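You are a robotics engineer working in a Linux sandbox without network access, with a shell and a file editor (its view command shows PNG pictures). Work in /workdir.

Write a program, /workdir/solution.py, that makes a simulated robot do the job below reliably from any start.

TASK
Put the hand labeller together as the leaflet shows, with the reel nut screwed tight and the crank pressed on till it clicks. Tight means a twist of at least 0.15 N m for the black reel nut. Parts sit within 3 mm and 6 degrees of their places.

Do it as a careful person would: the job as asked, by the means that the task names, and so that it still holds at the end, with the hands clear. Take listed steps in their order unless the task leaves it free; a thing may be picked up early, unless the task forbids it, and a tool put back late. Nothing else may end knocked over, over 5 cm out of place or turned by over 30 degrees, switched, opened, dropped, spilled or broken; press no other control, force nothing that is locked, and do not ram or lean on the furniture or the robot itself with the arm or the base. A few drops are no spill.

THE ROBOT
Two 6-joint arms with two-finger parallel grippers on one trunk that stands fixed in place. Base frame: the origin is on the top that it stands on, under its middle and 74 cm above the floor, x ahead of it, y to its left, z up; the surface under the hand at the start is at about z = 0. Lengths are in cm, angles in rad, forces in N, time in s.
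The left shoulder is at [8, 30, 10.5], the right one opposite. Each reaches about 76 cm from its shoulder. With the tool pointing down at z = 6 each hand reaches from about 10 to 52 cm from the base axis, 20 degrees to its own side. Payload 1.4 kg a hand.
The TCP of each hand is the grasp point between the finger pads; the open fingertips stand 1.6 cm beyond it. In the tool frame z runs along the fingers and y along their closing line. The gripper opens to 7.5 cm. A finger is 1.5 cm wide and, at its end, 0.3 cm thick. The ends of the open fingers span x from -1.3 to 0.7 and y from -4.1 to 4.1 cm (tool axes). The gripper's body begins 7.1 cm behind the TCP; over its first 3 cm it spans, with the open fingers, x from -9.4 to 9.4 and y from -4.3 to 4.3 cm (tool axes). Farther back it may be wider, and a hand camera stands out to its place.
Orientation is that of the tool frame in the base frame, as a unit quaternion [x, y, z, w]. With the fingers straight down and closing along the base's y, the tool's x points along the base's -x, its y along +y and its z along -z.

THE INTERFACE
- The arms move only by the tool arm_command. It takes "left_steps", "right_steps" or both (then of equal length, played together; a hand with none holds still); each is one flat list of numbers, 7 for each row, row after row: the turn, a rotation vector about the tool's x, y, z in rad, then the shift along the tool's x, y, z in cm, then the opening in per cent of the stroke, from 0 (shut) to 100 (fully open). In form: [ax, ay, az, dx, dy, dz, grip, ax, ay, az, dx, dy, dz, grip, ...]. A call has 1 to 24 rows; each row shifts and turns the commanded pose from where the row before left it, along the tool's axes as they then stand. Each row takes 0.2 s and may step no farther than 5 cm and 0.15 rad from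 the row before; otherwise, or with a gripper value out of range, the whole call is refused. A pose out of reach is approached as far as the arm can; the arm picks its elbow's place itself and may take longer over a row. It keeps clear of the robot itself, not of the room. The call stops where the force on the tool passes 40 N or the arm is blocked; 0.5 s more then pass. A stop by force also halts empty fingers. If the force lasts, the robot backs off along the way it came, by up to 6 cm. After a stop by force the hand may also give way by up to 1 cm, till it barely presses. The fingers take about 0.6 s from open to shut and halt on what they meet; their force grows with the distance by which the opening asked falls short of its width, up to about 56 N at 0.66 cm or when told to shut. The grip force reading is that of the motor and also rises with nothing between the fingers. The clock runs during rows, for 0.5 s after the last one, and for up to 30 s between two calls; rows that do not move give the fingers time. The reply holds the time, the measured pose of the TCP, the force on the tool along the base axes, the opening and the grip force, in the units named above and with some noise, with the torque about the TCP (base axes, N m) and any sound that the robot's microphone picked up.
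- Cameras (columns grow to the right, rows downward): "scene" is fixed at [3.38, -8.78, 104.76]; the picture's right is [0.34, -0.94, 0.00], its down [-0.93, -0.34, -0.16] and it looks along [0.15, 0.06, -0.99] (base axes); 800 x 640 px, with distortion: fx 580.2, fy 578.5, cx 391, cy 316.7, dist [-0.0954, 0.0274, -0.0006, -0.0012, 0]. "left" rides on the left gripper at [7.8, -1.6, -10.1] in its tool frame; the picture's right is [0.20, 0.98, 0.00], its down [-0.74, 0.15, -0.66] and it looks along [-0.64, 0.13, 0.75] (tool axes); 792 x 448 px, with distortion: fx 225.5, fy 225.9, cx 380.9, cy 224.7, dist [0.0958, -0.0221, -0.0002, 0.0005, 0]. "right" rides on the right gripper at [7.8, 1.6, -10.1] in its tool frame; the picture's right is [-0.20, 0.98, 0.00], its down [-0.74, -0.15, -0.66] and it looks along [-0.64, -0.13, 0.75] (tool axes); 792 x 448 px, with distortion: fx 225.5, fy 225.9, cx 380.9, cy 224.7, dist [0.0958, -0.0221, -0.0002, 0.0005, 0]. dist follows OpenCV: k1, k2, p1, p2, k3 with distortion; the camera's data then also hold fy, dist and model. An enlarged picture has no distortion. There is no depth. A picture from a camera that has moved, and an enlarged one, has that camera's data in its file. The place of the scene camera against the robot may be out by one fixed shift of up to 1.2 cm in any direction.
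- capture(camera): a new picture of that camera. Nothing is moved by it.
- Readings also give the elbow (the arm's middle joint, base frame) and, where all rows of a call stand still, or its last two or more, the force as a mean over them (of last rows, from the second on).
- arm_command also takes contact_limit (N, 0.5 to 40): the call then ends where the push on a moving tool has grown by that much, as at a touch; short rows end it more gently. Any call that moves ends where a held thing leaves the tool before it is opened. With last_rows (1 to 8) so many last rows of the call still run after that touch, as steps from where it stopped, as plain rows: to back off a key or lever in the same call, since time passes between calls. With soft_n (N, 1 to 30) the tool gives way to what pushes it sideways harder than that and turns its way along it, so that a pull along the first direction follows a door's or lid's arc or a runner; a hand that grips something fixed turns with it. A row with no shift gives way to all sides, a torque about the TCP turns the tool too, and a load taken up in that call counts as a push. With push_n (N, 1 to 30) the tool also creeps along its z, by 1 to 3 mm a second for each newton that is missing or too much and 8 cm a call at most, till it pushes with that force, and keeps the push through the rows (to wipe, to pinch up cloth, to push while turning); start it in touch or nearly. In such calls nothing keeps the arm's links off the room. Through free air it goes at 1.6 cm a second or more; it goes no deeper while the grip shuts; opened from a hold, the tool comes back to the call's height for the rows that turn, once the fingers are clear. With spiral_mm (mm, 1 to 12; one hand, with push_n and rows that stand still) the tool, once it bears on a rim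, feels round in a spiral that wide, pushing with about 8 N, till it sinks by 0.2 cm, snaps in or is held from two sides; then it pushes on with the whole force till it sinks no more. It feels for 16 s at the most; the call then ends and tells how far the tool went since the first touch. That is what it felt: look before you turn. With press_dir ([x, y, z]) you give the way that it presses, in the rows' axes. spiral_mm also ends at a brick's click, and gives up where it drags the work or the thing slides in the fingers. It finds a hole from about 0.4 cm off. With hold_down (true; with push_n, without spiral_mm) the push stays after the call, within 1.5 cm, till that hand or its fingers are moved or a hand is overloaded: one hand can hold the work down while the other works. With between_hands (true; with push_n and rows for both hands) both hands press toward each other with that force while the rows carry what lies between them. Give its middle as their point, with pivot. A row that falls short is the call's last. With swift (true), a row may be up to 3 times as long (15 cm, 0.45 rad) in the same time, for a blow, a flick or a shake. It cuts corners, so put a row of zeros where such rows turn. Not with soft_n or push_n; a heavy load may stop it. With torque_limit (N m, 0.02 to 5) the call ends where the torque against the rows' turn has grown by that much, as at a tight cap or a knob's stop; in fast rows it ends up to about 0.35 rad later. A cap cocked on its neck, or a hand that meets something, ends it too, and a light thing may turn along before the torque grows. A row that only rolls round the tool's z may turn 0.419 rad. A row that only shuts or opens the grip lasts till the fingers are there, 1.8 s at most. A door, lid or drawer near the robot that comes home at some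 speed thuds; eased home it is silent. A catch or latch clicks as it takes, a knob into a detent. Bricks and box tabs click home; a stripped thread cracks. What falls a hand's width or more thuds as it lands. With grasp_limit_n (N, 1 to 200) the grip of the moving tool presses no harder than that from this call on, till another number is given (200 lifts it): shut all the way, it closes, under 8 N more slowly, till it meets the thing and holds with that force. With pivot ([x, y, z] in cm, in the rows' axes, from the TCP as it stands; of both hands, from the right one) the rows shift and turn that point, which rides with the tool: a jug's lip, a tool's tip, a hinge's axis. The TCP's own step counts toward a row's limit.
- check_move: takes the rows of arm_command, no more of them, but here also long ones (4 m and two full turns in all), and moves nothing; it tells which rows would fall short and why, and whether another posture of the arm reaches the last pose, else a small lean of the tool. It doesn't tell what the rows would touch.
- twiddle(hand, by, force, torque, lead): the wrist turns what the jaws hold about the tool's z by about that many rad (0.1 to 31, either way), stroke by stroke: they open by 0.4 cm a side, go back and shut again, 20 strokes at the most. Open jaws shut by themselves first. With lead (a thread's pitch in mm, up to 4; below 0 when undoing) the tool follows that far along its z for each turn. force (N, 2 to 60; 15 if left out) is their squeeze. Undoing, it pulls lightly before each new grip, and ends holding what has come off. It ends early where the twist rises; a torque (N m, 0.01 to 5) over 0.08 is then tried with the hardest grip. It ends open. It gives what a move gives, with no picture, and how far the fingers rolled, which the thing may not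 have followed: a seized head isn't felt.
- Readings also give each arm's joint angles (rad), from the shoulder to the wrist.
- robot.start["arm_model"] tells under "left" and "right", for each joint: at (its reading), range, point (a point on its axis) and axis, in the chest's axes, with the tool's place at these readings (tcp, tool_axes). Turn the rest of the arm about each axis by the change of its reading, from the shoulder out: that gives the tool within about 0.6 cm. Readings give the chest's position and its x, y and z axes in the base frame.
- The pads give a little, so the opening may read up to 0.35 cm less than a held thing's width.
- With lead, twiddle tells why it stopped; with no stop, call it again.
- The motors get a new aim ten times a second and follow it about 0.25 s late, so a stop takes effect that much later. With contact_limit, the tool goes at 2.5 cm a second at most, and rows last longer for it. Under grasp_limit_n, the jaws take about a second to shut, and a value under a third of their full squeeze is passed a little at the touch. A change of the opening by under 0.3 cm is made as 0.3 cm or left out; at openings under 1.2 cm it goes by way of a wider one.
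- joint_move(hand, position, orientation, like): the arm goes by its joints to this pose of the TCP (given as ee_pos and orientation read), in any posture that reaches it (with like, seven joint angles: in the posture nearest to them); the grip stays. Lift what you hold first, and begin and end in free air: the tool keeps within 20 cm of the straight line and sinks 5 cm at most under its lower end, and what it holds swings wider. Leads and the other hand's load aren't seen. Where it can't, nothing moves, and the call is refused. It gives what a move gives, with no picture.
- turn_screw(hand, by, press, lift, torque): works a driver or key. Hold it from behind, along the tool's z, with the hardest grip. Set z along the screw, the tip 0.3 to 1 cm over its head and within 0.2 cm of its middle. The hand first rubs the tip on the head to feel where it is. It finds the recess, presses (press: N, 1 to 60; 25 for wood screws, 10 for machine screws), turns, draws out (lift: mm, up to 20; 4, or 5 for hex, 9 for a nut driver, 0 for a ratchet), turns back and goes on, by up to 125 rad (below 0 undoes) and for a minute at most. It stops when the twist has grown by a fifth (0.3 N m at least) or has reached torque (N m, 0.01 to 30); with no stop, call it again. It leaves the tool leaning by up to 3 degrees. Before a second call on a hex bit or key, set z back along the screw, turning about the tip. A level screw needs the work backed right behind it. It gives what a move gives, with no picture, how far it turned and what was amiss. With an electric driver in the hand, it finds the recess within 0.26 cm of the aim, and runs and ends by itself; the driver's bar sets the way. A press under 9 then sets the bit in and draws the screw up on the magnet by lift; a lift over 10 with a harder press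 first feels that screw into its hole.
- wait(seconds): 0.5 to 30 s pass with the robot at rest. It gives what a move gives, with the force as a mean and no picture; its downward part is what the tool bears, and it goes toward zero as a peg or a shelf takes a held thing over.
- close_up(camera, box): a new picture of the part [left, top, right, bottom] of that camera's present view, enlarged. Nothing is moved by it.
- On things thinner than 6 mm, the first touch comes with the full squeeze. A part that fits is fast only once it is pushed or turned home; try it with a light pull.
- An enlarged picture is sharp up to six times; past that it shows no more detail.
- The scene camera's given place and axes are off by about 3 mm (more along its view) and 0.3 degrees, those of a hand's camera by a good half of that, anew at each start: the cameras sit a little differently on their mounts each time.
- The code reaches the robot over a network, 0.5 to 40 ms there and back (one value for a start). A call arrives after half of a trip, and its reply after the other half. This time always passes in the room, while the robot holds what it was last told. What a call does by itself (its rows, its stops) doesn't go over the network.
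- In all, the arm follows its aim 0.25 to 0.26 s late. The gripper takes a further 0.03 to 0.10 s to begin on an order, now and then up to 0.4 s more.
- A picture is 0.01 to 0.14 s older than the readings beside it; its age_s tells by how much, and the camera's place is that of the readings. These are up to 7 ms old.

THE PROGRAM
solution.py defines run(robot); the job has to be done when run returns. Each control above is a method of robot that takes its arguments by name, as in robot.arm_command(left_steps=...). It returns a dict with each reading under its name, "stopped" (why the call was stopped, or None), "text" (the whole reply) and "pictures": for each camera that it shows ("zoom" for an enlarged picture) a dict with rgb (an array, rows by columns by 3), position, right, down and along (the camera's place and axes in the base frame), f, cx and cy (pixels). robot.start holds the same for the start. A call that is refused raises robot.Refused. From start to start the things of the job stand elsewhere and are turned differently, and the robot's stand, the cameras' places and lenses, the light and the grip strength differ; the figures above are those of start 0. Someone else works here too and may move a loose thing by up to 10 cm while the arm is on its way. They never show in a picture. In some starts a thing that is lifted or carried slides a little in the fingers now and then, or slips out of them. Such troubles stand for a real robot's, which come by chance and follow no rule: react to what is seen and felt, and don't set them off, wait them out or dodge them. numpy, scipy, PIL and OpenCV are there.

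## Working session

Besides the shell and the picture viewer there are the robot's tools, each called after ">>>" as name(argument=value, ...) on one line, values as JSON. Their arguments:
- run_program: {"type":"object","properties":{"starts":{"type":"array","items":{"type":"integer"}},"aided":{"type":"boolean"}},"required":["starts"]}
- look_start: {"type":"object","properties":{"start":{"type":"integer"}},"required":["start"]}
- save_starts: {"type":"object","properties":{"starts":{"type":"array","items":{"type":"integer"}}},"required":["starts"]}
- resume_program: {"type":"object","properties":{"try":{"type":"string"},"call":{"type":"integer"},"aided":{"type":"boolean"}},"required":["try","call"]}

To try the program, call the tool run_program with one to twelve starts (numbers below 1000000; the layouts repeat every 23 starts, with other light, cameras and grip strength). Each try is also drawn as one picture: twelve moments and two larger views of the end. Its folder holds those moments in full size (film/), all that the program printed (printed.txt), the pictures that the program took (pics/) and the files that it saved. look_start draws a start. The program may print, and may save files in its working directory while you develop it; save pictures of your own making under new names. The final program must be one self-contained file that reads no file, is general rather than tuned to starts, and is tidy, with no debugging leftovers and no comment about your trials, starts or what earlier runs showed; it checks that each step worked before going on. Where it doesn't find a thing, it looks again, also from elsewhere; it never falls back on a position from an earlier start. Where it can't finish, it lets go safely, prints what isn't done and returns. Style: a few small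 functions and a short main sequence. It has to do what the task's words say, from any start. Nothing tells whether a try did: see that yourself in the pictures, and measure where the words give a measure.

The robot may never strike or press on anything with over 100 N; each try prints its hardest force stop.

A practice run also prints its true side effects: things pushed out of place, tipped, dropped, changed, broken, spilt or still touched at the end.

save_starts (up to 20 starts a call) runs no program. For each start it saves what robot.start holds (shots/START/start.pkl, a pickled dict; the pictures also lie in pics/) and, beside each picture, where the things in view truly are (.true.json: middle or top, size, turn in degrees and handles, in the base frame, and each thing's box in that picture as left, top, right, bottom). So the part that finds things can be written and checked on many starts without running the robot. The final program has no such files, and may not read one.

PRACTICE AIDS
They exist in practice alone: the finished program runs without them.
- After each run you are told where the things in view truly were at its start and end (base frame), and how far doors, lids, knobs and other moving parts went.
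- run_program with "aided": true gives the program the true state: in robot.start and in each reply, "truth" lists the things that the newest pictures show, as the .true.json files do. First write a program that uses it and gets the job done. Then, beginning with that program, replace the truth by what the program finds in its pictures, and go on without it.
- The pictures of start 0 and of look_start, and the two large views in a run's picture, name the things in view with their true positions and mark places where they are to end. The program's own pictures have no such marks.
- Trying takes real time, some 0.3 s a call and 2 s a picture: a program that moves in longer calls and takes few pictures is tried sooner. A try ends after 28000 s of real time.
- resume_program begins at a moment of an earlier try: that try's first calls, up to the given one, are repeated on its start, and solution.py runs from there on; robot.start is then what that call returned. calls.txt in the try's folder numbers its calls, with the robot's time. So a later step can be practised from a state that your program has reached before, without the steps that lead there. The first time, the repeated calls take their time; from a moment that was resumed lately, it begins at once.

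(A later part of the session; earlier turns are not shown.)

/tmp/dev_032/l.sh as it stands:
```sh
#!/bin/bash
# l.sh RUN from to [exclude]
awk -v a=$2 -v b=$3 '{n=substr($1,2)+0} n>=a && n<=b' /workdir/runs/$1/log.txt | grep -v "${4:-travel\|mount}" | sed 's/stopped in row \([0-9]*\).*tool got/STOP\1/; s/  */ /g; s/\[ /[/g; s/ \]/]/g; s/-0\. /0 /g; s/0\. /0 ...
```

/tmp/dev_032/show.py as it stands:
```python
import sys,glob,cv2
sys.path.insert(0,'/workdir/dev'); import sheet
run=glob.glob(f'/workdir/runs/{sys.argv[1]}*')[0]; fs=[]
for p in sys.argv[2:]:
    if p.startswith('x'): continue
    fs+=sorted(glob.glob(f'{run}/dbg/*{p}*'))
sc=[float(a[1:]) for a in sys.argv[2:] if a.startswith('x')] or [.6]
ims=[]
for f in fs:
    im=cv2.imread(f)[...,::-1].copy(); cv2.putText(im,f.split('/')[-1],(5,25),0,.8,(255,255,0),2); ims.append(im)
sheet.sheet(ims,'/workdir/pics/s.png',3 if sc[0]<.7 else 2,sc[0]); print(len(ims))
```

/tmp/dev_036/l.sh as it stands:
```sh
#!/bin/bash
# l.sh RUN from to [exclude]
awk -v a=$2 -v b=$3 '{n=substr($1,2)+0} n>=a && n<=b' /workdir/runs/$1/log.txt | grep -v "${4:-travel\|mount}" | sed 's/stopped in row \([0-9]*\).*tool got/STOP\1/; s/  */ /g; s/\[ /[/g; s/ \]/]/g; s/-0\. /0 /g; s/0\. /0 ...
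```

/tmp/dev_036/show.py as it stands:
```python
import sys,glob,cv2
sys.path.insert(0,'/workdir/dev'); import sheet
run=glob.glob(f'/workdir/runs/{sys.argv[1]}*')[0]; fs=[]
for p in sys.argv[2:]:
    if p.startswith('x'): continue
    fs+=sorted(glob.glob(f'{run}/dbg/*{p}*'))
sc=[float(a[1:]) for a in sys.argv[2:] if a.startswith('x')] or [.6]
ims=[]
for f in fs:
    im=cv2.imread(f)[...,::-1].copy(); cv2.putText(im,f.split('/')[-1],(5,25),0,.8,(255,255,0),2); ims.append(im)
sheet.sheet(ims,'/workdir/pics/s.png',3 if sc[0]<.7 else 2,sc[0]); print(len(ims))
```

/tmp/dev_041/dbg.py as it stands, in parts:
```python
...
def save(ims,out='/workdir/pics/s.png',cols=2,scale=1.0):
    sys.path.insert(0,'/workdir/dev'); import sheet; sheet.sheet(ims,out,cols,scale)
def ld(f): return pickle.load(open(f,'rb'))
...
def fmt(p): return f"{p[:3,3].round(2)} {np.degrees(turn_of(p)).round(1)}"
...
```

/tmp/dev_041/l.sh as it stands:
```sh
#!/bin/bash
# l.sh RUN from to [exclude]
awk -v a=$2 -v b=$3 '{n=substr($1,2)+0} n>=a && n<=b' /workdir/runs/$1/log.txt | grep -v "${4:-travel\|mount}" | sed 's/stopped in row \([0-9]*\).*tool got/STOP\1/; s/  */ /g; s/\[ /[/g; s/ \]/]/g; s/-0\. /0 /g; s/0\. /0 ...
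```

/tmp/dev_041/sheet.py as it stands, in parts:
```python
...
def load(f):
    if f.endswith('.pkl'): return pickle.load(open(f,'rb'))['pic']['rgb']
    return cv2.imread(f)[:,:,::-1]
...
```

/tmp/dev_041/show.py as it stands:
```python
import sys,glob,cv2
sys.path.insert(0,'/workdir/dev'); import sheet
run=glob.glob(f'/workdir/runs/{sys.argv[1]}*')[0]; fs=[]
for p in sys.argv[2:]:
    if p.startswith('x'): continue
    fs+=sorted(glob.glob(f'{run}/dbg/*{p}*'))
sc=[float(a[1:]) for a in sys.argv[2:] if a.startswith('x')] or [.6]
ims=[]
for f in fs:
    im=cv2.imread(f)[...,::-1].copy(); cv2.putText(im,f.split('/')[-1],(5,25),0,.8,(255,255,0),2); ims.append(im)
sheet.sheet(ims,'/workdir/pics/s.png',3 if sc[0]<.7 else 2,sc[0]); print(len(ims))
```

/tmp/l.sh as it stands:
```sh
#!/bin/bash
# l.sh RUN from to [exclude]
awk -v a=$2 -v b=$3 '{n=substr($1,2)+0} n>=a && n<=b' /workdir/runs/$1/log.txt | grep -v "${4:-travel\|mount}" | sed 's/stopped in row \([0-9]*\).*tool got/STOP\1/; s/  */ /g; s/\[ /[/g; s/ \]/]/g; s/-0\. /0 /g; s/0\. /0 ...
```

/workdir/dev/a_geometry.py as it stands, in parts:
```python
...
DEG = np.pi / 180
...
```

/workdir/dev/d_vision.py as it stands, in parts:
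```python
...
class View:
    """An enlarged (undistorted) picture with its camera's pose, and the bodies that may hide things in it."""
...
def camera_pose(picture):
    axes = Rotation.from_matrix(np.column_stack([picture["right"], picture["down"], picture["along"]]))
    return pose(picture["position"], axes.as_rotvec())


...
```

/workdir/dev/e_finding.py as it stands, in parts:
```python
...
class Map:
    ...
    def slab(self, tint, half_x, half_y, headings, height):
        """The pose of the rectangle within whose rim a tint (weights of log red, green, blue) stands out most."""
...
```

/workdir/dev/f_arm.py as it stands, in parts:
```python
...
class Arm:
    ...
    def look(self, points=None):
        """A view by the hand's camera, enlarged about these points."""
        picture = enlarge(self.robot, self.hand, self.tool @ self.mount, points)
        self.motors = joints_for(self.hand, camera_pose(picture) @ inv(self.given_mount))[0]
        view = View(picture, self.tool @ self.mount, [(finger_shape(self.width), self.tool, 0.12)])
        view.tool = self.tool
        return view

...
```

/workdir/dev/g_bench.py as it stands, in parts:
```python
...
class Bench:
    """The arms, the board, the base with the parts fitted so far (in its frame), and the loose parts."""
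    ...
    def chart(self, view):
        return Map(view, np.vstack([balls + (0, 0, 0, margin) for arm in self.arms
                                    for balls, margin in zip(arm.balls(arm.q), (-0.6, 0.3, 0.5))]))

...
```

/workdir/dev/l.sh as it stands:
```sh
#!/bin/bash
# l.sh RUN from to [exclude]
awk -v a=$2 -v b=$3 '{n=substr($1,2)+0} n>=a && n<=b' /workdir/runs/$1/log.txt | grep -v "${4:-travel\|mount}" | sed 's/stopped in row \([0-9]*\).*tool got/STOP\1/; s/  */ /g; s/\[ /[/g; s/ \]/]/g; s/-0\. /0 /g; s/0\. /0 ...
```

```bash
cd /workdir; for d in runs/03[2-6]_* runs/04[12]_*; do echo "$(basename $d) $(grep -m2 -h '\] board \|\] leaflet' $d/log.txt | sed 's/^\[[^]]*\] //' | tr -s ' ' | tr '\n' ' ') $(grep -m1 -h '\] base ' $d/log.txt | sed 's/^\[[^]]*\] //'| tr -s ' ')"; done; ls runs/042_start46/pics | head -8
```

```text
032_start12 board [34.5 -1.28 -0.17] [ -0.7 0.9 -90. ] 0.67 leaflet [ 3.47 27.65 -0.07] [ 0.2 0.2 -1.7] 0.71  base [32.33 -1.43 1.13] [ 0.3 -0.2 -90. ] 0.61
032_start13 board [34.72 -7.54 0.29] [ 0. -0. -90.] 0.55 leaflet [ 0.7 27.92 0. ] [ 0.2 -0.4 -1.3] 0.65  base [32.72 -7.53 1.12] [ -0.1 -0.4 -90.2] 0.58
032_start14 board [ 35.51 -12.48 -0.46] [ -0.8 -0.2 -89.1] 0.61 leaflet [ 0.01 28.34 0.03] [ 0.3 -0.1 -1.6] 0.73  base [ 33.35 -12.7 1.12] [ 0.4 -0.4 -89.3] 0.59
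032_start15 board [35.59 8.37 -0.01] [ -0.4 0.7 -90.2] 0.63 leaflet [-0.1 27.96 0.03] [0.5 0.4 0.6] 0.76  base [33.6 8.25 1.12] [ 0.6 -0.3 -90.1] 0.69
032_start16 board [30.46 -2.27 -0.03] [ -0.2 -0.2 -89.9] 0.47 leaflet [-1.8 27.25 -0.02] [ 0.1 -0.4 -0.8] 0.56  base [22.98 -7.84 1.1 ] [ -0. -0.2 -179.9] 0.18
032_start17 board [35.38 8.58 -0.2 ] [ -0.2 0.7 -89.8] 0.74 leaflet [ 0.07 28.06 -0.08] [ 0.5 -0.3 -0. ] 0.78  base [33.25 8.56 1.11] [ 0.3 -0.2 -89.7] 0.64
033_start0 board [31.56 4.28 -0.62] [ -0.8 0.9 -89.4] 0.68 leaflet [ 1.9 27.35 -0.07] [ 0.5 -0.1 -0.6] 0.76  base [29.39 4.23 1.11] [ 0.4 -0.1 -89.3] 0.61
033_start12 board [34.5 -1.28 -0.17] [ -0.7 0.9 -90. ] 0.67 leaflet [ 3.47 27.65 -0.07] [ 0.2 0.2 -1.7] 0.71  base [32.33 -1.43 1.13] [ 0.3 -0.2 -90. ] 0.61
033_start13 board [34.75 -7.76 0.25] [ 0.4 0.4 -89.6] 0.54 leaflet [ 0.54 27.91 0.03] [ 0.2 -0.7 -1.7] 0.82  base [32.74 -7.54 1.12] [ -0.4 -0.7 -90.1] 0.55
033_start16 board [30.46 -2.28 -0.05] [ -0.3 -0.1 -89.9] 0.52 leaflet [-1.71 27.38 -0.04] [ 0.3 -0.5 -0.7] 0.67  base [28.45 -2.3 1.12] [ -0.1 -0.3 -90. ] 0.59
033_start17 board [35.38 8.58 -0.19] [ -0.3 0.7 -89.8] 0.74 leaflet [ 0.07 28.06 -0.08] [ 0.5 -0.3 -0. ] 0.78  base [33.25 8.55 1.11] [ 0.4 -0.2 -89.7] 0.64
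033_start2 board [33.93 -1.85 0.36] [ -0.8 0.8 -90.3] 0.7 leaflet [-0.22 28.05 -0.03] [-0. 0. 0.] 0.69  base [31.8 -1.91 1.12] [ 0.5 -0.2 -90.4] 0.62
034_start13 board [34.73 -7.72 0.28] [ 0.3 0.4 -89.6] 0.55 leaflet [ 0.58 27.91 0.03] [ 0.2 -0.7 -1.7] 0.82  base [32.73 -7.53 1.12] [ -0.3 -0.7 -90.1] 0.56
034_start17 board [35.38 8.58 -0.2 ] [ -0.2 0.7 -89.8] 0.74 leaflet [ 0.07 28.06 -0.08] [ 0.5 -0.3 -0. ] 0.78  base [33.25 8.55 1.11] [ 0.4 -0.2 -89.7] 0.64
034_start2 board [33.93 -1.85 0.36] [ -0.8 0.8 -90.3] 0.7 leaflet [-0.22 28.05 -0.03] [-0. 0. 0.] 0.69  base [31.8 -1.91 1.12] [ 0.5 -0.2 -90.4] 0.62
035_start12 board [34.5 -1.28 -0.17] [ -0.6 0.9 -90. ] 0.67 leaflet [ 3.47 27.65 -0.07] [ 0.2 0.2 -1.7] 0.71  base [32.33 -1.43 1.13] [ 0.3 -0.2 -90. ] 0.61
035_start13 board [34.74 -7.72 0.28] [ 0.3 0.4 -89.6] 0.55 leaflet [ 0.58 27.91 0.03] [ 0.2 -0.7 -1.7] 0.82  base [32.73 -7.53 1.12] [ -0.3 -0.7 -90.1] 0.56
035_start2 board [33.93 -1.85 0.36] [ -0.8 0.8 -90.3] 0.7 leaflet [-0.22 28.05 -0.03] [-0. 0. 0.] 0.69  base [31.8 -1.91 1.12] [ 0.5 -0.2 -90.4] 0.62
036_start18 board [34.54 -2.63 -0.6 ] [ -1.3 0.7 -90.1] 0.66 leaflet [ 0.07 27.8 -0.05] [ 0.5 0.1 -0.2] 0.75  base [32.39 -2.69 1.11] [ 0.4 -0.3 -90.3] 0.59
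036_start19 board [35.98 -1.67 -0.22] [ -0.7 1. -90. ] 0.73 leaflet [ 2.43 27.42 -0.03] [-0. 0. -0.3] 0.78  base [33.78 -1.77 1.12] [ 0.4 -0. -89.9] 0.62
036_start20 board [35.43 -7.62 -0.27] [ -0.6 0.1 -90.5] 0.7 leaflet [ 0.37 27.64 -0.09] [0.5 0.2 0.4] 0.74  base [33.33 -7.72 1.12] [ 0.2 -0.5 -90.8] 0.61
036_start21 board [35.28 -1.3 0.17] [ -0.5 0.8 -89.7] 0.61 leaflet [-0.01 28.05 -0.08] [ 0.6 0. -0.1] 0.72  base [33.18 -1.4 1.13] [ 0.2 -0.5 -90.1] 0.66
036_start22 board [35.13 -7.21 -0.14] [ -0.5 0.5 -90. ] 0.66 leaflet [-0.14 28.09 -0.07] [0.4 0.1 0.1] 0.78  base [32.95 -7.3 1.13] [ 0.1 -0.5 -90.2] 0.62
041_start35 board [35.58 -1.5 0.04] [ -1. 0.8 -90.4] 0.68 leaflet [ 2.87 27.63 -0.01] [-0. 0.1 -1.4] 0.77  base [33.37 -1.66 1.12] [ 0.1 -0.4 -90.5] 0.6
041_start36 board [35.58 -6.87 -0.73] [ -1.1 0.6 -90.1] 0.7 leaflet [ 0.39 27.98 -0.06] [ 0.4 0.2 -0.9] 0.76  base [33.4 -7.03 1.12] [ 0.2 -0.4 -90.3] 0.58
041_start37 board [ 35.09 -12.47 0.63] [ -0.4 0.2 -89.2] 0.5 leaflet [-0.1 28.4 0.02] [ 0.5 0.3 -1.2] 0.67  base [ 33.06 -12.65 1.12] [ 0.5 -0.3 -89.2] 0.71
041_start38 board [35.39 8.11 0.23] [ -0.1 1. -89.8] 0.68 leaflet [-0.16 27.97 -0.01] [0.4 0.1 0.5] 0.67  base [33.33 8.11 1.12] [ 0.5 -0.4 -89.9] 0.6
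041_start39 board [29.36 -1.93 0.28] [ -0.7 0.6 -90.1] 0.6 leaflet [-2.09 27.45 -0.05] [ 0.4 -0. -0. ] 0.66  base [27.32 -2.04 1.13] [ 0.3 -0.7 -90.3] 0.67
041_start40 board [35.13 8.26 0.06] [ -0.9 1. -90.3] 0.72 leaflet [-0.29 28.01 -0.08] [ 0.6 -0. 0.1] 0.72  base [32.92 8.21 1.11] [ 0.3 0.1 -90.3] 0.63
042_start41 board [36.47 -2.25 -0.18] [ -0.9 0.6 -90. ] 0.64 leaflet [ 0.09 27.9 -0.09] [ 0.5 0. -0.1] 0.76  base [34.24 -2.39 1.12] [ 0.1 -0.5 -90.2] 0.61
042_start42 board [34.23 -1.05 -0.38] [ -1.1 1. -89.7] 0.68 leaflet [ 2.58 27.46 -0.09] [ 0.6 0.1 -0.2] 0.72  base [32.06 -1.23 1.12] [ 0.1 -0.3 -89.8] 0.58
042_start43 board [34.94 -5.64 -0.55] [ -1. 0.5 -90.2] 0.67 leaflet [ 0.64 27.6 -0.03] [ 0.5 0. -0.1] 0.69  base [32.8 -5.85 1.12] [ 0.4 -0.4 -90.3] 0.66
042_start44 board [35.23 -1.62 0.25] [ -1.2 0.7 -90. ] 0.65 leaflet [-0.14 28.05 -0.06] [ 0.6 0.1 -0.1] 0.75  base [33.06 -1.73 1.11] [ 0.1 -0.3 -90.3] 0.61
042_start45 board [34.62 -7.12 0.17] [ -1.1 1. -90.2] 0.65 leaflet [-0.16 27.97 -0.06] [0.6 0. 0.2] 0.73  base [32.38 -7.26 1.12] [ 0.2 -0.4 -90.4] 0.53
042_start46 board [30.45 13.86 0.14] [ -0. 0.5 -89. ] 0.41 leaflet [ 0.43 27.52 -0.1 ] [ 0.4 0.1 -0.2] 0.52  base [28.67 3.7 1.11] [ 0.1 -0.5 -89.2] 0.71
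042_start47 board [34.68 -9.24 -0.3 ] [ -1.1 0.4 -89.8] 0.68 leaflet [-1.57 28.33 -0.03] [ 0.3 0.2 -0.3] 0.8  base [32.51 -9.39 1.12] [ -0.1 -0.4 -90. ] 0.61
042_start48 board [35. -1.66 0.03] [ -0.6 0.7 -90. ] 0.56 leaflet [ 0.14 27.92 0.04] [ 0.7 -0.2 -0.1] 0.74  base [32.91 -1.78 1.13] [ 0.4 -0.6 -90.1] 0.66
042_start49 board [34.78 -1.3 0.05] [ -1.2 0.6 -90.3] 0.72 leaflet [-4.61 27.46 -0.09] [0.6 0.1 1.6] 0.74  base [32.59 -1.45 1.11] [ -0. -0.2 -90.4] 0.6
042_start50 board [ 34.8 -10.05 0.16] [ -0.8 0.5 -90.6] 0.63 leaflet [ 2.14 28.15 -0.05] [0.5 0.1 0.4] 0.76  base [ 32.66 -10.14 1.11] [ 0.2 -0.5 -90.9] 0.57
042_start51 board [35.62 9.72 0.45] [ -0.1 1.3 -90.1] 0.68 leaflet [-0.37 27.21 -0.1 ] [ 0.5 -0.2 1.1] 0.76  base [33.52 9.67 1.12] [ 0.5 -0.2 -90. ] 0.64
042_start52 board [34.31 8.28 -0.02] [ -0.6 1.2 -89.8] 0.72 leaflet [ 0.01 27.69 -0.08] [ 0.6 -0.2 0.6] 0.73  base [32.22 8.19 1.11] [ 0.3 -0. -89.8] 0.64
000_left.json
000_left.png
000_right.json
000_right.png
000_scene.json
000_scene.png
004_zoom.json
004_zoom.png
```

```bash
cd /workdir; ls runs/042_start46/pics | head -14; python3 - <<'E'
import cv2,numpy as np
a=cv2.imread('runs/042_start46/pics/000_scene.png'); b=cv2.imread('runs/042_start46/pics/004_zoom.png')
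print(a.shape,b.shape)
b=cv2.resize(b,(a.shape[1],a.shape[0]))
cv2.imwrite('pics/s.png',np.hstack([a,b]))
E
```

```text
000_left.json
000_left.png
000_right.json
000_right.png
000_scene.json
000_scene.png
004_zoom.json
004_zoom.png
005_zoom.json
005_zoom.png
006_zoom.json
006_zoom.png
008_zoom.json
008_zoom.png
(640, 800, 3) (640, 800, 3)
```

View /workdir/pics/s.png

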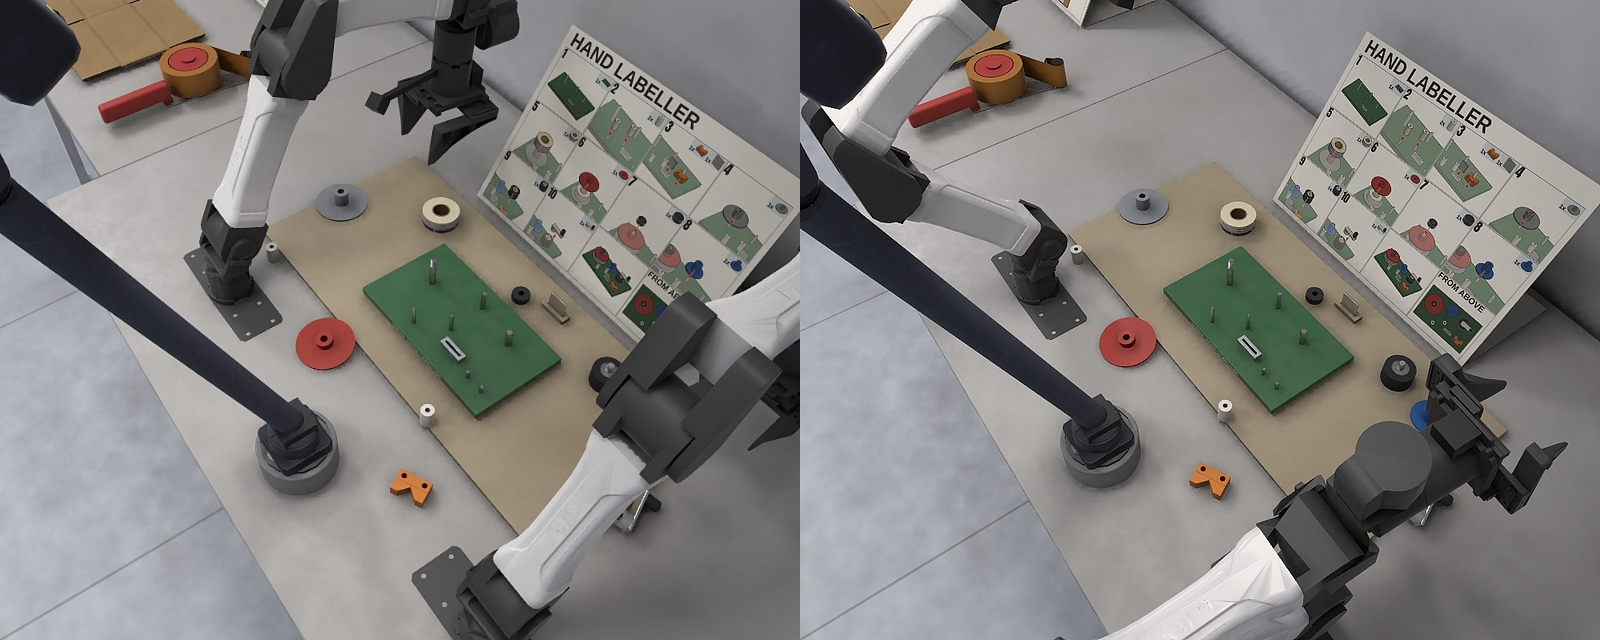

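```bash
cd /workdir; cat runs/042_start46/pics/004_zoom.json | head -c 600; echo; grep -n "find_board" -A22 dev/g_bench.py | head -60; python3 - <<'E'
import json,glob
for s in range(12):
    T={t['name']:t for t in json.load(open(f'shots/{s}/pics/000_scene.true.json'))['things']}
    print(s,[(n.split()[-1],T[n]['centre'][:2],T[n]['yaw']) for n in ('labeller base','labeller work board','labeller leaflet') if n in T])
E
ls runs | sed 's/_.*//' | uniq -c | tr '\n' ' '
```

```text
{"position": [-14.67, -42.31, 86.97], "right": [0.8226, -0.5687, 0.0], "down": [-0.4552, -0.6584, -0.5994], "along": [0.3409, 0.4931, -0.8004], "f": 718.9, "cx": 390.3, "cy": 316.1, "age_s": 0.09}
104:    def find_board(self):
105-        """Find the board and the leaflet behind it, and level the scene camera by the board."""
106-        view = self.look()
107-        guess = self.chart(view).slab((1, 0, -1), 33, 15, np.arange(-120, -59, 2.5) * DEG, 0)
108-        found = best_fit([view], BOARD, [guess], spread((0.01, 0.01, 0.03), 1), (2, 1, 0.6, 0.4), jitters=6)
109-        note("board", fmt(found.at), round(found.score, 2))  # DEV
110-        if found.score < 0.3:
111-            raise Trouble("the board isn't to be seen")
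112-        guesses = found.at @ pose([(x, 27.3, 0) for x in (-4, 0, 4)])
113-        doubt = spread((0.003, 0.003, 0.03), (0.5, 2, 0.05))
114-        leaflet = best_fit([view], LEAFLET, guesses, doubt, (2, 1, 0.6, 0.4), jitters=4)
115-        note("leaflet", fmt(inv(found.at) @ leaflet.at), round(leaflet.score, 2))  # DEV
116-        self.furniture = BOARD + SURROUNDINGS + moved(LEAFLET, inv(found.at) @ leaflet.at)
117-        self.camera = levelled(found.at, 0) @ inv(found.at) @ self.camera
118-        return levelled(found.at, 0)
119-
120-    def find_base(self):
121-        """Find the base, either way round, with the scene camera."""
122-        guess = self.chart(self.look()).slab((-0.5, 1, -0.5), 13, 7.5, np.arange(0, 180, 5) * DEG, BASE_FOOT)
123-        view = self.look(place(guess, BASE[0].points * 1.1))
124-        doubt = spread((0.003, 0.003, 0.05), (1, 1, 0.02))
125-        found = best_fit([view], self.machine(), guess @ SPINS[::12], doubt, (1.5, 0.7, 0.4, 0.2), jitters=4)
126-        note("base", fmt(found.at), round(found.score, 2))  # DEV
0 [('base', [28.6, 4.4], -89.0), ('board', [30.6, 4.4], -89.0), ('leaflet', [57.5, 3.0], -90.0)]
1 [('base', [32.8, -8.6], -90.0), ('board', [34.8, -8.6], -90.0), ('leaflet', [62.5, -7.0], -90.0)]
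2 [('base', [33.0, -2.0], -90.0), ('board', [35.0, -2.0], -90.0), ('leaflet', [62.5, -2.0], -90.0)]
3 [('base', [33.0, -2.0], -90.0), ('board', [35.0, -2.0], -90.0), ('leaflet', [61.9, 3.1], -88.0)]
4 [('base', [32.9, -9.6], -90.0), ('board', [34.9, -9.6], -90.0), ('leaflet', [62.5, -12.0], -90.0)]
5 [('base', [33.0, 8.0], -90.0), ('board', [35.0, 8.0], -90.0), ('leaflet', [61.6, 8.5], -89.0)]
6 [('base', [33.0, 8.0], -90.0), ('board', [35.0, 8.0], -90.0), ('leaflet', [62.1, 8.2], -89.0)]
7 [('base', [28.0, 8.0], -90.0), ('board', [30.0, 8.0], -90.0), ('leaflet', [57.5, 8.0], -90.0)]
8 [('base', [33.0, -12.0], -90.0), ('board', [35.0, -12.0], -90.0), ('leaflet', [62.5, -12.0], -90.0)]
9 [('base', [28.0, 13.0], -90.0), ('board', [30.0, 13.0], -90.0), ('leaflet', [57.3, 11.6], -91.0)]
10 [('base', [33.1, -10.1], -90.0), ('board', [35.1, -10.1], -90.0), ('leaflet', [62.3, -13.3], -89.0)]
11 [('base', [35.4, 3.2], 3.0), ('board', [35.0, -2.0], -90.0), ('leaflet', [62.5, -2.0], -90.0)]
      1 002       1 003       1 004       3 005       4 006      12 007       2 008       2 009       1 010       1 011       1 012       1 013       1 014       1 015       1 016       1 017       1 018       3 019       1 020       2 021       4 022       2 023       1 024       4 025       1 026       4 027      12 028       4 029       2 030       4 031       6 032       6 033       3 034       3 035       5 036       2 037       3 038       3 039       3 040       6 041      12 042 
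```

```bash
cd /workdir; cat dev/core.py; cat > /tmp/bb.py <<'E'
import json,re,glob,sys
exec(open('/workdir/dev/core.py').read())
TRUE={12:(35,-2),13:(35,-7),14:(34.6,-12.7),15:(35,8),16:(30,-2),17:(35,8),18:(35.2,-1.8),19:(35,-2),20:(35,-6.8),21:(35,-2),22:(35,-7),
0:(30.6,4.4),1:(34.8,-8.6),2:(35,-2),3:(35,-2),4:(34.9,-9.6),5:(35,8),6:(35,8),7:(30,8),8:(35,-12),9:(30,13),10:(35.1,-10.1),11:(35,-2)}
LEAF={0:3,1:-7,2:-2,3:3.1,4:-12,5:8.5,6:8.2,7:8,8:-12,9:11.6,10:-13.3,11:-2,12:-5,13:-7.4,14:-12,15:8,16:0,17:8,18:-2,19:-4.6,20:-7.4,21:-2,22:-7}
def pic(f):
    p=json.load(open(f[:-3]+'json')); p['rgb']=cv2.imread(f)[...,::-1]; return p
def cases():
    seen=set()
    for d in sorted(glob.glob('/workdir/runs/0[3-9][0-9]_*'),reverse=True):
        s=int(d.split('start')[1])
        if s in seen or not os.path.exists(d+'/log.txt'): continue
        log=open(d+'/log.txt').read().split('] board ')[0]
        qs=dict((h,np.array(v.split(),float)) for h,v in re.findall(r'travel (left|right) \d+ \[([^\]]*)\]',log))
        zs=sorted(glob.glob(d+'/pics/*_zoom.png'))
        if len(qs)<2 or not zs: continue
        seen.add(s)
        class R: start=ld('/workdir/shots/0/start.pkl')
        b=Bench(R); p=pic(zs[0]); b.camera=camera_pose(p)
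        for a in b.arms: a.motors=qs[a.hand]; a.width=7.5
        b.look=lambda points=None,p=p,b=b: View(p,b.camera)
        yield s,b
E
cat > /tmp/t1.py <<'E'
exec(open('/tmp/bb.py').read())
for s,b in cases():
    if s!=46: continue
    view=b.look(); ch=b.chart(view)
    g=ch.slab((1,0,-1),33,15,np.arange(-120,-59,2.5)*DEG,0); print(fmt(g))
    t=np.log(ch.colours+15)@(1,0,-1); t=ch.shown*np.clip(t-np.median(t[ch.shown]),-.25,.25)
    im=np.dstack([128+t*500]*3).astype(np.uint8); im[~ch.shown]=(0,0,120)
    save([np.clip(ch.colours,0,255).astype(np.uint8)[::-1,::-1],im[::-1,::-1]],scale=1.5)
E
python3 /tmp/t1.py
```

```text
import glob as _g
for _f in sorted(_g.glob('/workdir/dev/[a-z]_*.py')+_g.glob('/workdir/dev/[a-z][0-9]_*.py'),key=lambda f:f.split('/')[-1].split('_')[0])+['/workdir/dev/dbg.py']: exec(compile(open(_f).read(),_f.split('/')[-1],'exec'))
[30. 14.  0.] [  0.   0. -90.]
```

View /workdir/pics/s.png

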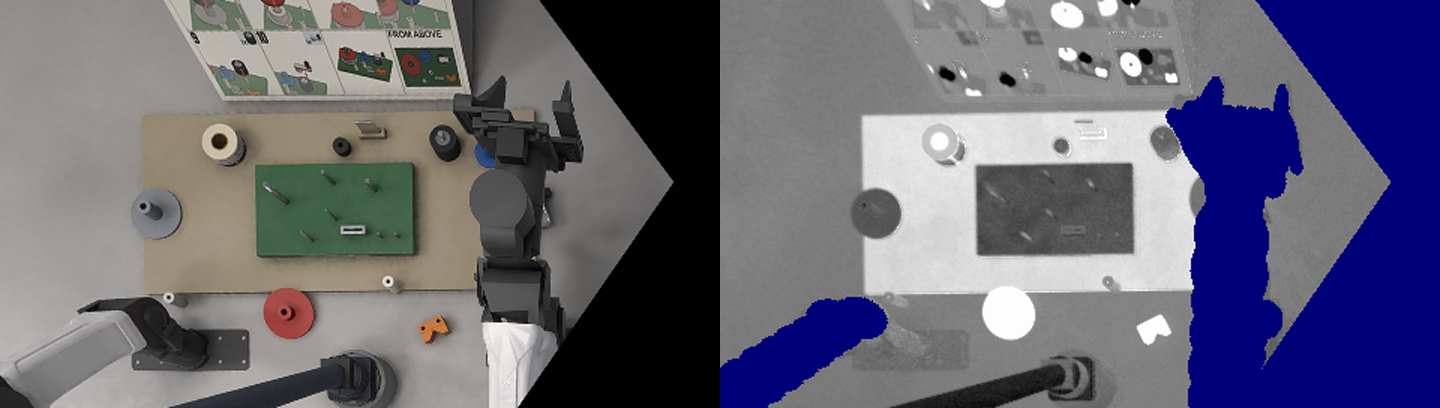

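```bash
cd /workdir; bash /tmp/l.sh 042_start46 1265 1400 'spot|mount\|sight\|travel\|park\|plate' 150 | cut -c1-150 | head -64
```

```text
[1265 t1387] on pin blue spool 0.78 [0 0 0 -0.04 0.15 0.07] 
[1265 t1387] askew 0.77 merit 39.7 39.7 length 75 [0 0 0 -0.04 0.15 0.07]
[1265 t1387] plan black drum cost 1.5 right lean 0 grip 1.0 seat tilt 1
[1267 t1390] measure black drum flat 0.80 free 0.80 seen 208 sunk 0.00 [39.46 -14.07 2.96] free-flat [0 0 0 0 0 0.] 
[1267 t1390] measure black drum flat 0.79 free 0.79 seen 211 sunk 0.00 [39.45 -14.07 2.96] free-flat [0 0 0 0 0 0.] 
[1269 t1393] measure black drum flat 0.77 free 0.77 seen 218 sunk 0.00 [39.44 -14.11 2.88] free-flat [0 0 0 0 0 0.] 
[1271 t1395] measure black drum flat 0.75 free 0.75 seen 187 sunk 0.00 [39.42 -14.1 2.87] free-flat [0 0 0 0 0 0.] 
[1272 t1397] gripped 0.9 33.1 [0.01 0 0 -0.15 0.03 -0.18]
[1274 t1398] load plain 0.73 free 0.75 seen 156 w 0.9 plain [0 0 0 0.1 0.01 0.03] free [0 0 0 0.1 0.01 0.03] 
[1278 t1405] load plain 0.75 free 0.75 seen 118 w 0.9 plain [0 0 0 0.1 0.02 0.04] free [0 0 0 0.1 0.01 0.03] 
[1281 t1407] load plain 0.77 free 0.78 seen 123 w 0.9 plain [0 0 0 0.1 0.02 0.04] free [0 0 0 0.1 0.02 0.03] 
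[1286 t1412] down 8 True [0 -0.01 0 -0.04 -0.2 2.67] [-1.7, -3.2, -1.0]
[1287 t1414] down 8 True [0 0 0 -0.04 -0.2 2.64] [-1.4, -1.0, -0.9]
[1291 t1415] load plain 0.74 free 0.77 seen 125 w 0.9 plain [0 0 0 0.1 0.02 0.04] free [0 0 0 0.1 0.01 0.03] 
[1296 t1420] down 8 True [0 0 0 -0.04 -0.09 2.7] [-2.0, -3.3, -1.4]
[1297 t1422] down 8 True [-0.01 0 0 0 -0.11 2.67] [-2.3, -3.1, -1.6]
[1301 t1423] load plain 0.76 free 0.77 seen 125 w 0.88 plain [0 0 0 0.1 0.02 0.03] free [0 0 0 0.1 0.02 0.03] 
[1304 t1427] down 8 True [0 0 0 0.03 0.03 2.65] [-1.8, -2.3, -0.5]
[1305 t1428] down 8 True [0 0 0 0.05 -0.02 2.63] [-2.4, -4.1, -2.3]
[1308 t1429] load plain 0.76 free 0.77 seen 124 w 0.88 plain [0 0 0 0.1 0.02 0.04] free [0 0 0 0.1 0.01 0.03] 
[1316 t1437] down 8 True [0 -0.01 0 -0.02 -0.1 2.77] [-2.5, -2.8, -0.9]
[1317 t1438] down 8 True [0 -0.01 0 0.01 -0.13 2.72] [-2.2, -2.5, -2.1]
[1321 t1439] load plain 0.76 free 0.77 seen 126 w 0.88 plain [0 0 0 0.1 0.01 0.04] free [0 0 0 0.1 0.01 0.03] 
[1324 t1443] down 8 True [0 -0.01 0 -0.02 -0.12 2.66] [-2.7, -2.9, -2.7]
[1325 t1444] down 8 True [0 -0.01 0 0.03 -0.09 2.67] [-2.6, -2.8, -2.1]
[1329 t1446] load plain 0.76 free 0.76 seen 127 w 0.88 plain [0 0 0 0.1 0.01 0.04] free [0 0 0 0.1 0.02 0.03] 
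[1336 t1453] down 8 True [0 0 0 0.02 -0.1 2.7] [-2.2, -2.3, -1.7]
[1337 t1454] down 8 True [0 0 0 0.04 -0.08 2.67] [-1.9, -3.1, -0.9]
[1341 t1456] load plain 0.76 free 0.78 seen 125 w 0.88 plain [0 0 0 0.1 0.01 0.04] free [0 0 0 0.1 0.01 0.03] 
[1345 t1460] down 8 True [0 0.01 0 -0.06 -0.1 2.67] [-2.0, -2.6, -1.1]
[1346 t1461] down 8 True [-0.01 0 0 0.02 -0.09 2.63] [-2.7, -3.3, -1.6]
[1349 t1462] load plain 0.75 free 0.78 seen 124 w 0.88 plain [0 0 0 0.1 0.02 0.04] free [0 0 0 0.1 0.02 0.03] 
[1353 t1467] down 8 True [0 0 0 -0.13 -0.16 2.66] [-2.3, -2.7, -0.6]
[1354 t1468] down 8 True [0 0 0 -0.13 -0.16 2.64] [-2.5, -1.8, -1.4]
[1358 t1470] load plain 0.76 free 0.77 seen 128 w 0.88 plain [0 0 0 0.1 0.02 0.04] free [0 0 0 0.1 0.02 0.03] 
[1366 t1477] down 8 True [0 0 0 -0.04 -0.08 2.71] [-2.0, -1.8, -1.8]
[1367 t1478] down 8 True [0 0 0 -0.02 -0.1 2.67] [-1.5, -2.7, -1.6]
[1367 t1478] TROUBLE the black drum doesn't go on
[1374 t1486] base [28.65 4.25 1.11] [0.1 -0.6 -89.3] 0.71
[1378 t1492] load plain 0.74 free 0.76 seen 118 w 0.88 plain [0 0 0 0.1 0.01 0.04] free [0 0 0 0.11 0.01 0.03] 
[1381 t1494] load plain 0.76 free 0.78 seen 125 w 0.88 plain [0 0 0 0.1 0.01 0.04] free [0 0 0 0.11 0.02 0.03] 
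[1386 t1499] down 8 True [0 -0.01 0 -0.02 -0.05 2.74] [-0.7, -1.4, -1.6]
[1387 t1500] down 8 True [0 -0.01 0 0.01 -0.11 2.76] [-2.3, -1.5, -1.7]
[1391 t1502] load plain 0.77 free 0.78 seen 124 w 0.88 plain [0 0 0 0.1 0.01 0.04] free [0 0 0 0.11 0.02 0.03] 
[1397 t1508] down 8 True [0 -0.01 0 0.05 -0.15 2.68] [-2.5, -3.7, -1.9]
[1398 t1509] down 8 True [0 -0.01 0 0.04 -0.14 2.69] [-0.2, -0.2, 1.5]
```

```bash
cd /workdir; for s in 50 51; do grep -n -B7 -A3 "TROUBLE the arm doesn\|TROUBLE there is no" runs/042_start$s/log.txt | tr -s ' ' | cut -c1-170; done; sed -n 606p runs/042_start43/raw.txt | cut -c1-300
```

```text
99-[101 t131 r223] down 8 False [ 0. -0. -0. 0.04 -0. 0.04] [1.9, 1.5, 4.6]
100-[104 t134 r226] on pin white roller 0.78 [ 0.01 -0. -0. -0.06 0.04 0.21] 
101-[104 t134 r226] askew 0.78 merit 24.2 25.0 length 46 [ 0.01 -0. -0. -0.06 0.04 0.21]
102-[105 t134 r227] plan orange nest cost 5.3 right lean 10 grip 4.4 seat tilt 11
103-[105 t134 r227] travel right 0 [-0.73 -0.6 2.48 1.22 -0.18 1.79]
104-[108 t141 r236] measure orange nest flat 0.72 free 0.72 seen 175 sunk 0.00 [ 20.58 -33.94 1.55] free-flat [-0.01 -0.01 0. 0.02 -0.02 0.02] 
105-[108 t141 r237] measure orange nest flat 0.72 free 0.73 seen 175 sunk 0.00 [ 20.58 -33.94 1.55] free-flat [-0.01 -0.01 0. 0.02 -0.02 0.02] 
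106:[115 t148 r242] TROUBLE the arm doesn't get there
107-[119 t152 r245] park left 0 [0.01 0.14 0. 0.04 0.03 0.01 0.06 0.17]
108-[119 t152 r246] park right 0 [0. 0.07 0. 0.03 0.03 0. 0.02 0.18]
109-[119 t152 r246] travel right 0 [-0.1 -0.7 1.7 0.2 0. 0. ]
324-[516 t737 r1120] travel right 0 [ 0.44 0.75 1.08 1.43 0.28 -1.95]
325-[518 t751 r1123] measure crank flat 0.30 free 0.44 seen 119 sunk 0.00 [ 51.12 -19.65 1.38] free-flat [-0.13 0.22 0.05 0.2 -0.13 0.83] 
326-[518 t751 r1124] measure crank flat 0.30 free 0.43 seen 121 sunk 0.01 [ 51.12 -19.59 1.14] free-flat [-0.15 0.24 0.05 0.22 -0.04 0.63] 
327-[521 t754 r1126] measure crank flat 0.25 free 0.54 seen 128 sunk 0.00 [ 51.09 -19.6 1.36] free-flat [-0.13 0.23 0.05 0.21 -0.11 0.82] 
328-[523 t756 r1129] measure crank flat 0.22 free 0.61 seen 127 sunk 0.00 [ 51.13 -19.61 1.32] free-flat [-0.13 0.22 0.05 0.23 -0.11 0.76] 
329-[524 t758 r1130] gripped 5.61 33.1 [ 0.01 -0.01 -0. -0. -0.07 0.13]
330-[526 t760 r1132] load plain 0.59 free 0.59 seen 101 w 5.61 plain [ 0. -0. -0.01 0.04 -0.01 -0.01] free [-0.01 -0.01 -0.02 0.09 -0.01 -0.08] 
331:[526 t760 r1133] TROUBLE there is no clear way for the arm
332-[530 t765 r1136] park left 0 [0. 0.05 0. 0.03 0.05 0. 0.01 0.16]
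333-[530 t765 r1136] park right 2 [0.12 0.16 0.05]
334-[530 t765 r1136] travel right 0 [-0.4 -0.1 1.8 1.3 0. 0. ]
606 arm_command {'right_steps': (15, [-0.0, -0.02, -1.49, 4.81, 12.09, 5.44], 0)} -> [16.46, -13.44, 10.47] F[0.1, 0.1, 1.6] T[-0.04, -0.03, -0.05] w3.89 g0.1 stopped in row 12 (right hand): the held thing left the tool; the commanded pose is now the measured one ["right joints allow a turn about th
```

```bash
cd /workdir; bash /tmp/l.sh 042_start46 1274 1300 'spot|mount\|travel\|park\|plate\|down' 150 | grep sight;  bash /tmp/l.sh 042_start46 1399 1445 'spot|mount\|park\|plate' 150 | head -30; sed -n 1282,1288p runs/042_start46/raw.txt | cut -c1-260; python3 dev/show.py 042_start46 1281_base0 1281_base1 1281_load0 x.6
```

```text
[1278 t1405] sight right score 0.64 seen 1051 reach 0.5 chi 3 [0.04 -0.05 0.06] [0.1 0.1 -0.1]
[1281 t1407] sight right score 0.64 seen 986 reach 0.5 chi 2 [-0.05 0.03 0.05] [0.1 0.1 -0.1]
[1291 t1415] sight right score 0.64 seen 952 reach 0.5 chi 1 [0.03 0.03 0.01] [0 0.1 -0.1]
[1402 t1511] load plain 0.76 free 0.78 seen 127 w 0.88 plain [0 0 0 0.09 0.01 0.03] free [0 0 0 0.09 0.01 0.03] 
[1402 t1511] sight right score 0.64 seen 939 reach 0.5 chi 3 [-0.06 -0.06 0.05] [0.1 0.2 -0.]
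[1406 t1515] down 8 True [0.01 0 0 -0.04 -0.04 2.67] [-2.2, -2.8, -1.7]
[1407 t1518] down 8 False [0 0 0 0.05 0.17 -0.07] [-1.7, -2.4, 1.3]
[1410 t1520] on pin black drum 0.76 [0 0 0 0.01 -0.03 0.05] 
[1410 t1520] askew 0.77 merit 41.9 42.8 length 80 [0 0 0 0.01 -0.03 0.04]
[1415 t1520] plan crank cost 18.4 right lean 110 grip 5.7 HALT [24.35 -23.83 1.18] [88.7 36.7 34.2] tilt 10
[1415 t1520] travel right 0 [-0.27 -0.16 2.2 1.04 -0.15 0.9]
[1418 t1537] measure crank flat 0.30 free 0.69 seen 137 sunk 0.00 [29.55 -30.4 1.18] free-flat [0.38 0 -0.04 0.03 0.02 0.52] 
[1418 t1537] measure crank flat 0.30 free 0.69 seen 137 sunk 0.00 [29.55 -30.4 1.18] free-flat [0.38 0 -0.04 0.03 0.03 0.53] 
[1421 t1540] measure crank flat 0.27 free 0.68 seen 144 sunk 0.00 [29.59 -30.37 1.19] free-flat [0.38 0 -0.04 0.04 0.04 0.52] 
[1425 t1544] measure crank flat 0.27 free 0.69 seen 152 sunk 0.00 [29.57 -30.4 1.21] free-flat [0.38 0 -0.04 0.05 0.03 0.52] 
[1427 t1546] gripped 5.62 32.3 [0 0 0 0.05 0.12 -0.05]
[1429 t1548] load plain 0.66 free 0.67 seen 129 w 5.62 plain [0 0 0 0.06 0 0.02] free [0 0 0 0.08 0.01 -0.02] 
[1429 t1548] travel right 0 [0.34 -0.26 2.32 0.98 0.24 1.11]
[1431 t1550] load plain 0.72 free 0.73 seen 141 w 5.62 plain [0 0 0 0.07 0 0.01] free [0 0 0 0.08 0.01 -0.01] 
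[1438 t1556] aside crank 0.0 [24.35 -23.83 1.18] [88.7 36.7 34.2]
[1439 t1558] down 6 True [-0.01 0.02 0.01 -0.47 -0.26 0.53] [-3.2, -1.3, 7.6]
[1441 t1560] plan crank cost 7.8 right lean 59 grip 5.7 seat tilt 35
[1441 t1560] travel right 0 [-0.11 0.33 1.95 1.39 -0.37 0.58]
[1443 t1563] measure crank flat 0.51 free 0.71 seen 132 sunk 0.00 [26.53 -24.32 1.83] free-flat [-0.06 0.05 0 0.01 0.01 0.51] 
[1443 t1563] measure crank flat 0.51 free 0.70 seen 129 sunk 0.00 [26.53 -24.32 1.83] free-flat [-0.05 0.04 0 0.01 0.01 0.55] 
[1445 t1566] measure crank flat 0.54 free 0.73 seen 124 sunk 0.00 [26.53 -24.29 1.8] free-flat [-0.05 0.04 0 0.01 0.01 0.39] 
1282 arm_command {'right_steps': (1, [0.01, -0.0, 0.0, -0.06, -0.11, 0.37], 0)} -> [31.04, -1.78, 10.0] F[2.7, 3.9, 0.8] T[-0.01, -0.02, -0.02] w0.9 g32.0 None ["right joints allow a turn about the tool's z of: [3.316, -0.873]", 'stops so far: 5, the hardest a
1283 arm_command {'right_steps': (1, [-0.01, 0.0, 0.01, 0.24, -0.01, -0.08], 0)} -> [31.25, -1.96, 10.15] F[-1.8, -1.9, -2.1] T[-0.01, 0.01, 0.02] w0.9 g32.5 None ["right joints allow a turn about the tool's z of: [3.316, -0.873]", 'stops so far: 5, the hardes
1284 arm_command {'right_steps': (1, [-0.0, 0.01, -0.0, -0.13, 0.15, 0.08], 0)} -> [31.08, -1.78, 10.08] F[1.1, 0.5, -0.5] T[0.03, 0.0, 0.02] w0.9 g31.9 None ["right joints allow a turn about the tool's z of: [3.316, -0.873]", 'stops so far: 5, the hardest at 
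1285 arm_command {'right_steps': (1, [-0.0, -0.0, 0.01, 0.23, 0.03, -0.0], 0)} -> [31.17, -1.99, 10.03] F[1.5, 2.4, -0.1] T[0.02, -0.04, 0.0] w0.9 g32.1 None ["right joints allow a turn about the tool's z of: [3.316, -0.873]", 'stops so far: 5, the hardest at 
1286 arm_command {'right_steps': (9, [0.0, -0.0, -0.0, -0.08, 0.18, 3.16], 0), 'contact_limit': 8} -> [31.1, -2.17, 9.74] F[-1.7, -3.2, -1.0] T[0.03, -0.01, -0.01] w0.9 g31.9 stopped in row 4 (right hand): the force on the tool changed by as much as was asked;
1287 arm_command {'right_steps': (8, [-0.0, -0.0, -0.0, -0.22, 0.04, 2.88], 0), 'contact_limit': 8} -> [31.08, -2.15, 9.71] F[-1.4, -1.0, -0.9] T[0.02, 0.01, -0.01] w0.9 g32.1 stopped in row 3 (right hand): the force on the tool changed by as much as was asked
1288 arm_command {'right_steps': (2, [-0.0, -0.0, -0.0, -0.13, -0.16, -0.55], 0)} -> [31.23, -1.87, 10.29] F[-2.3, -2.8, -1.8] T[0.03, -0.03, 0.02] w0.9 g32.4 None ["right joints allow a turn about the tool's z of: [3.316, -0.873]", 'stops so far: 5, the harde
3
```

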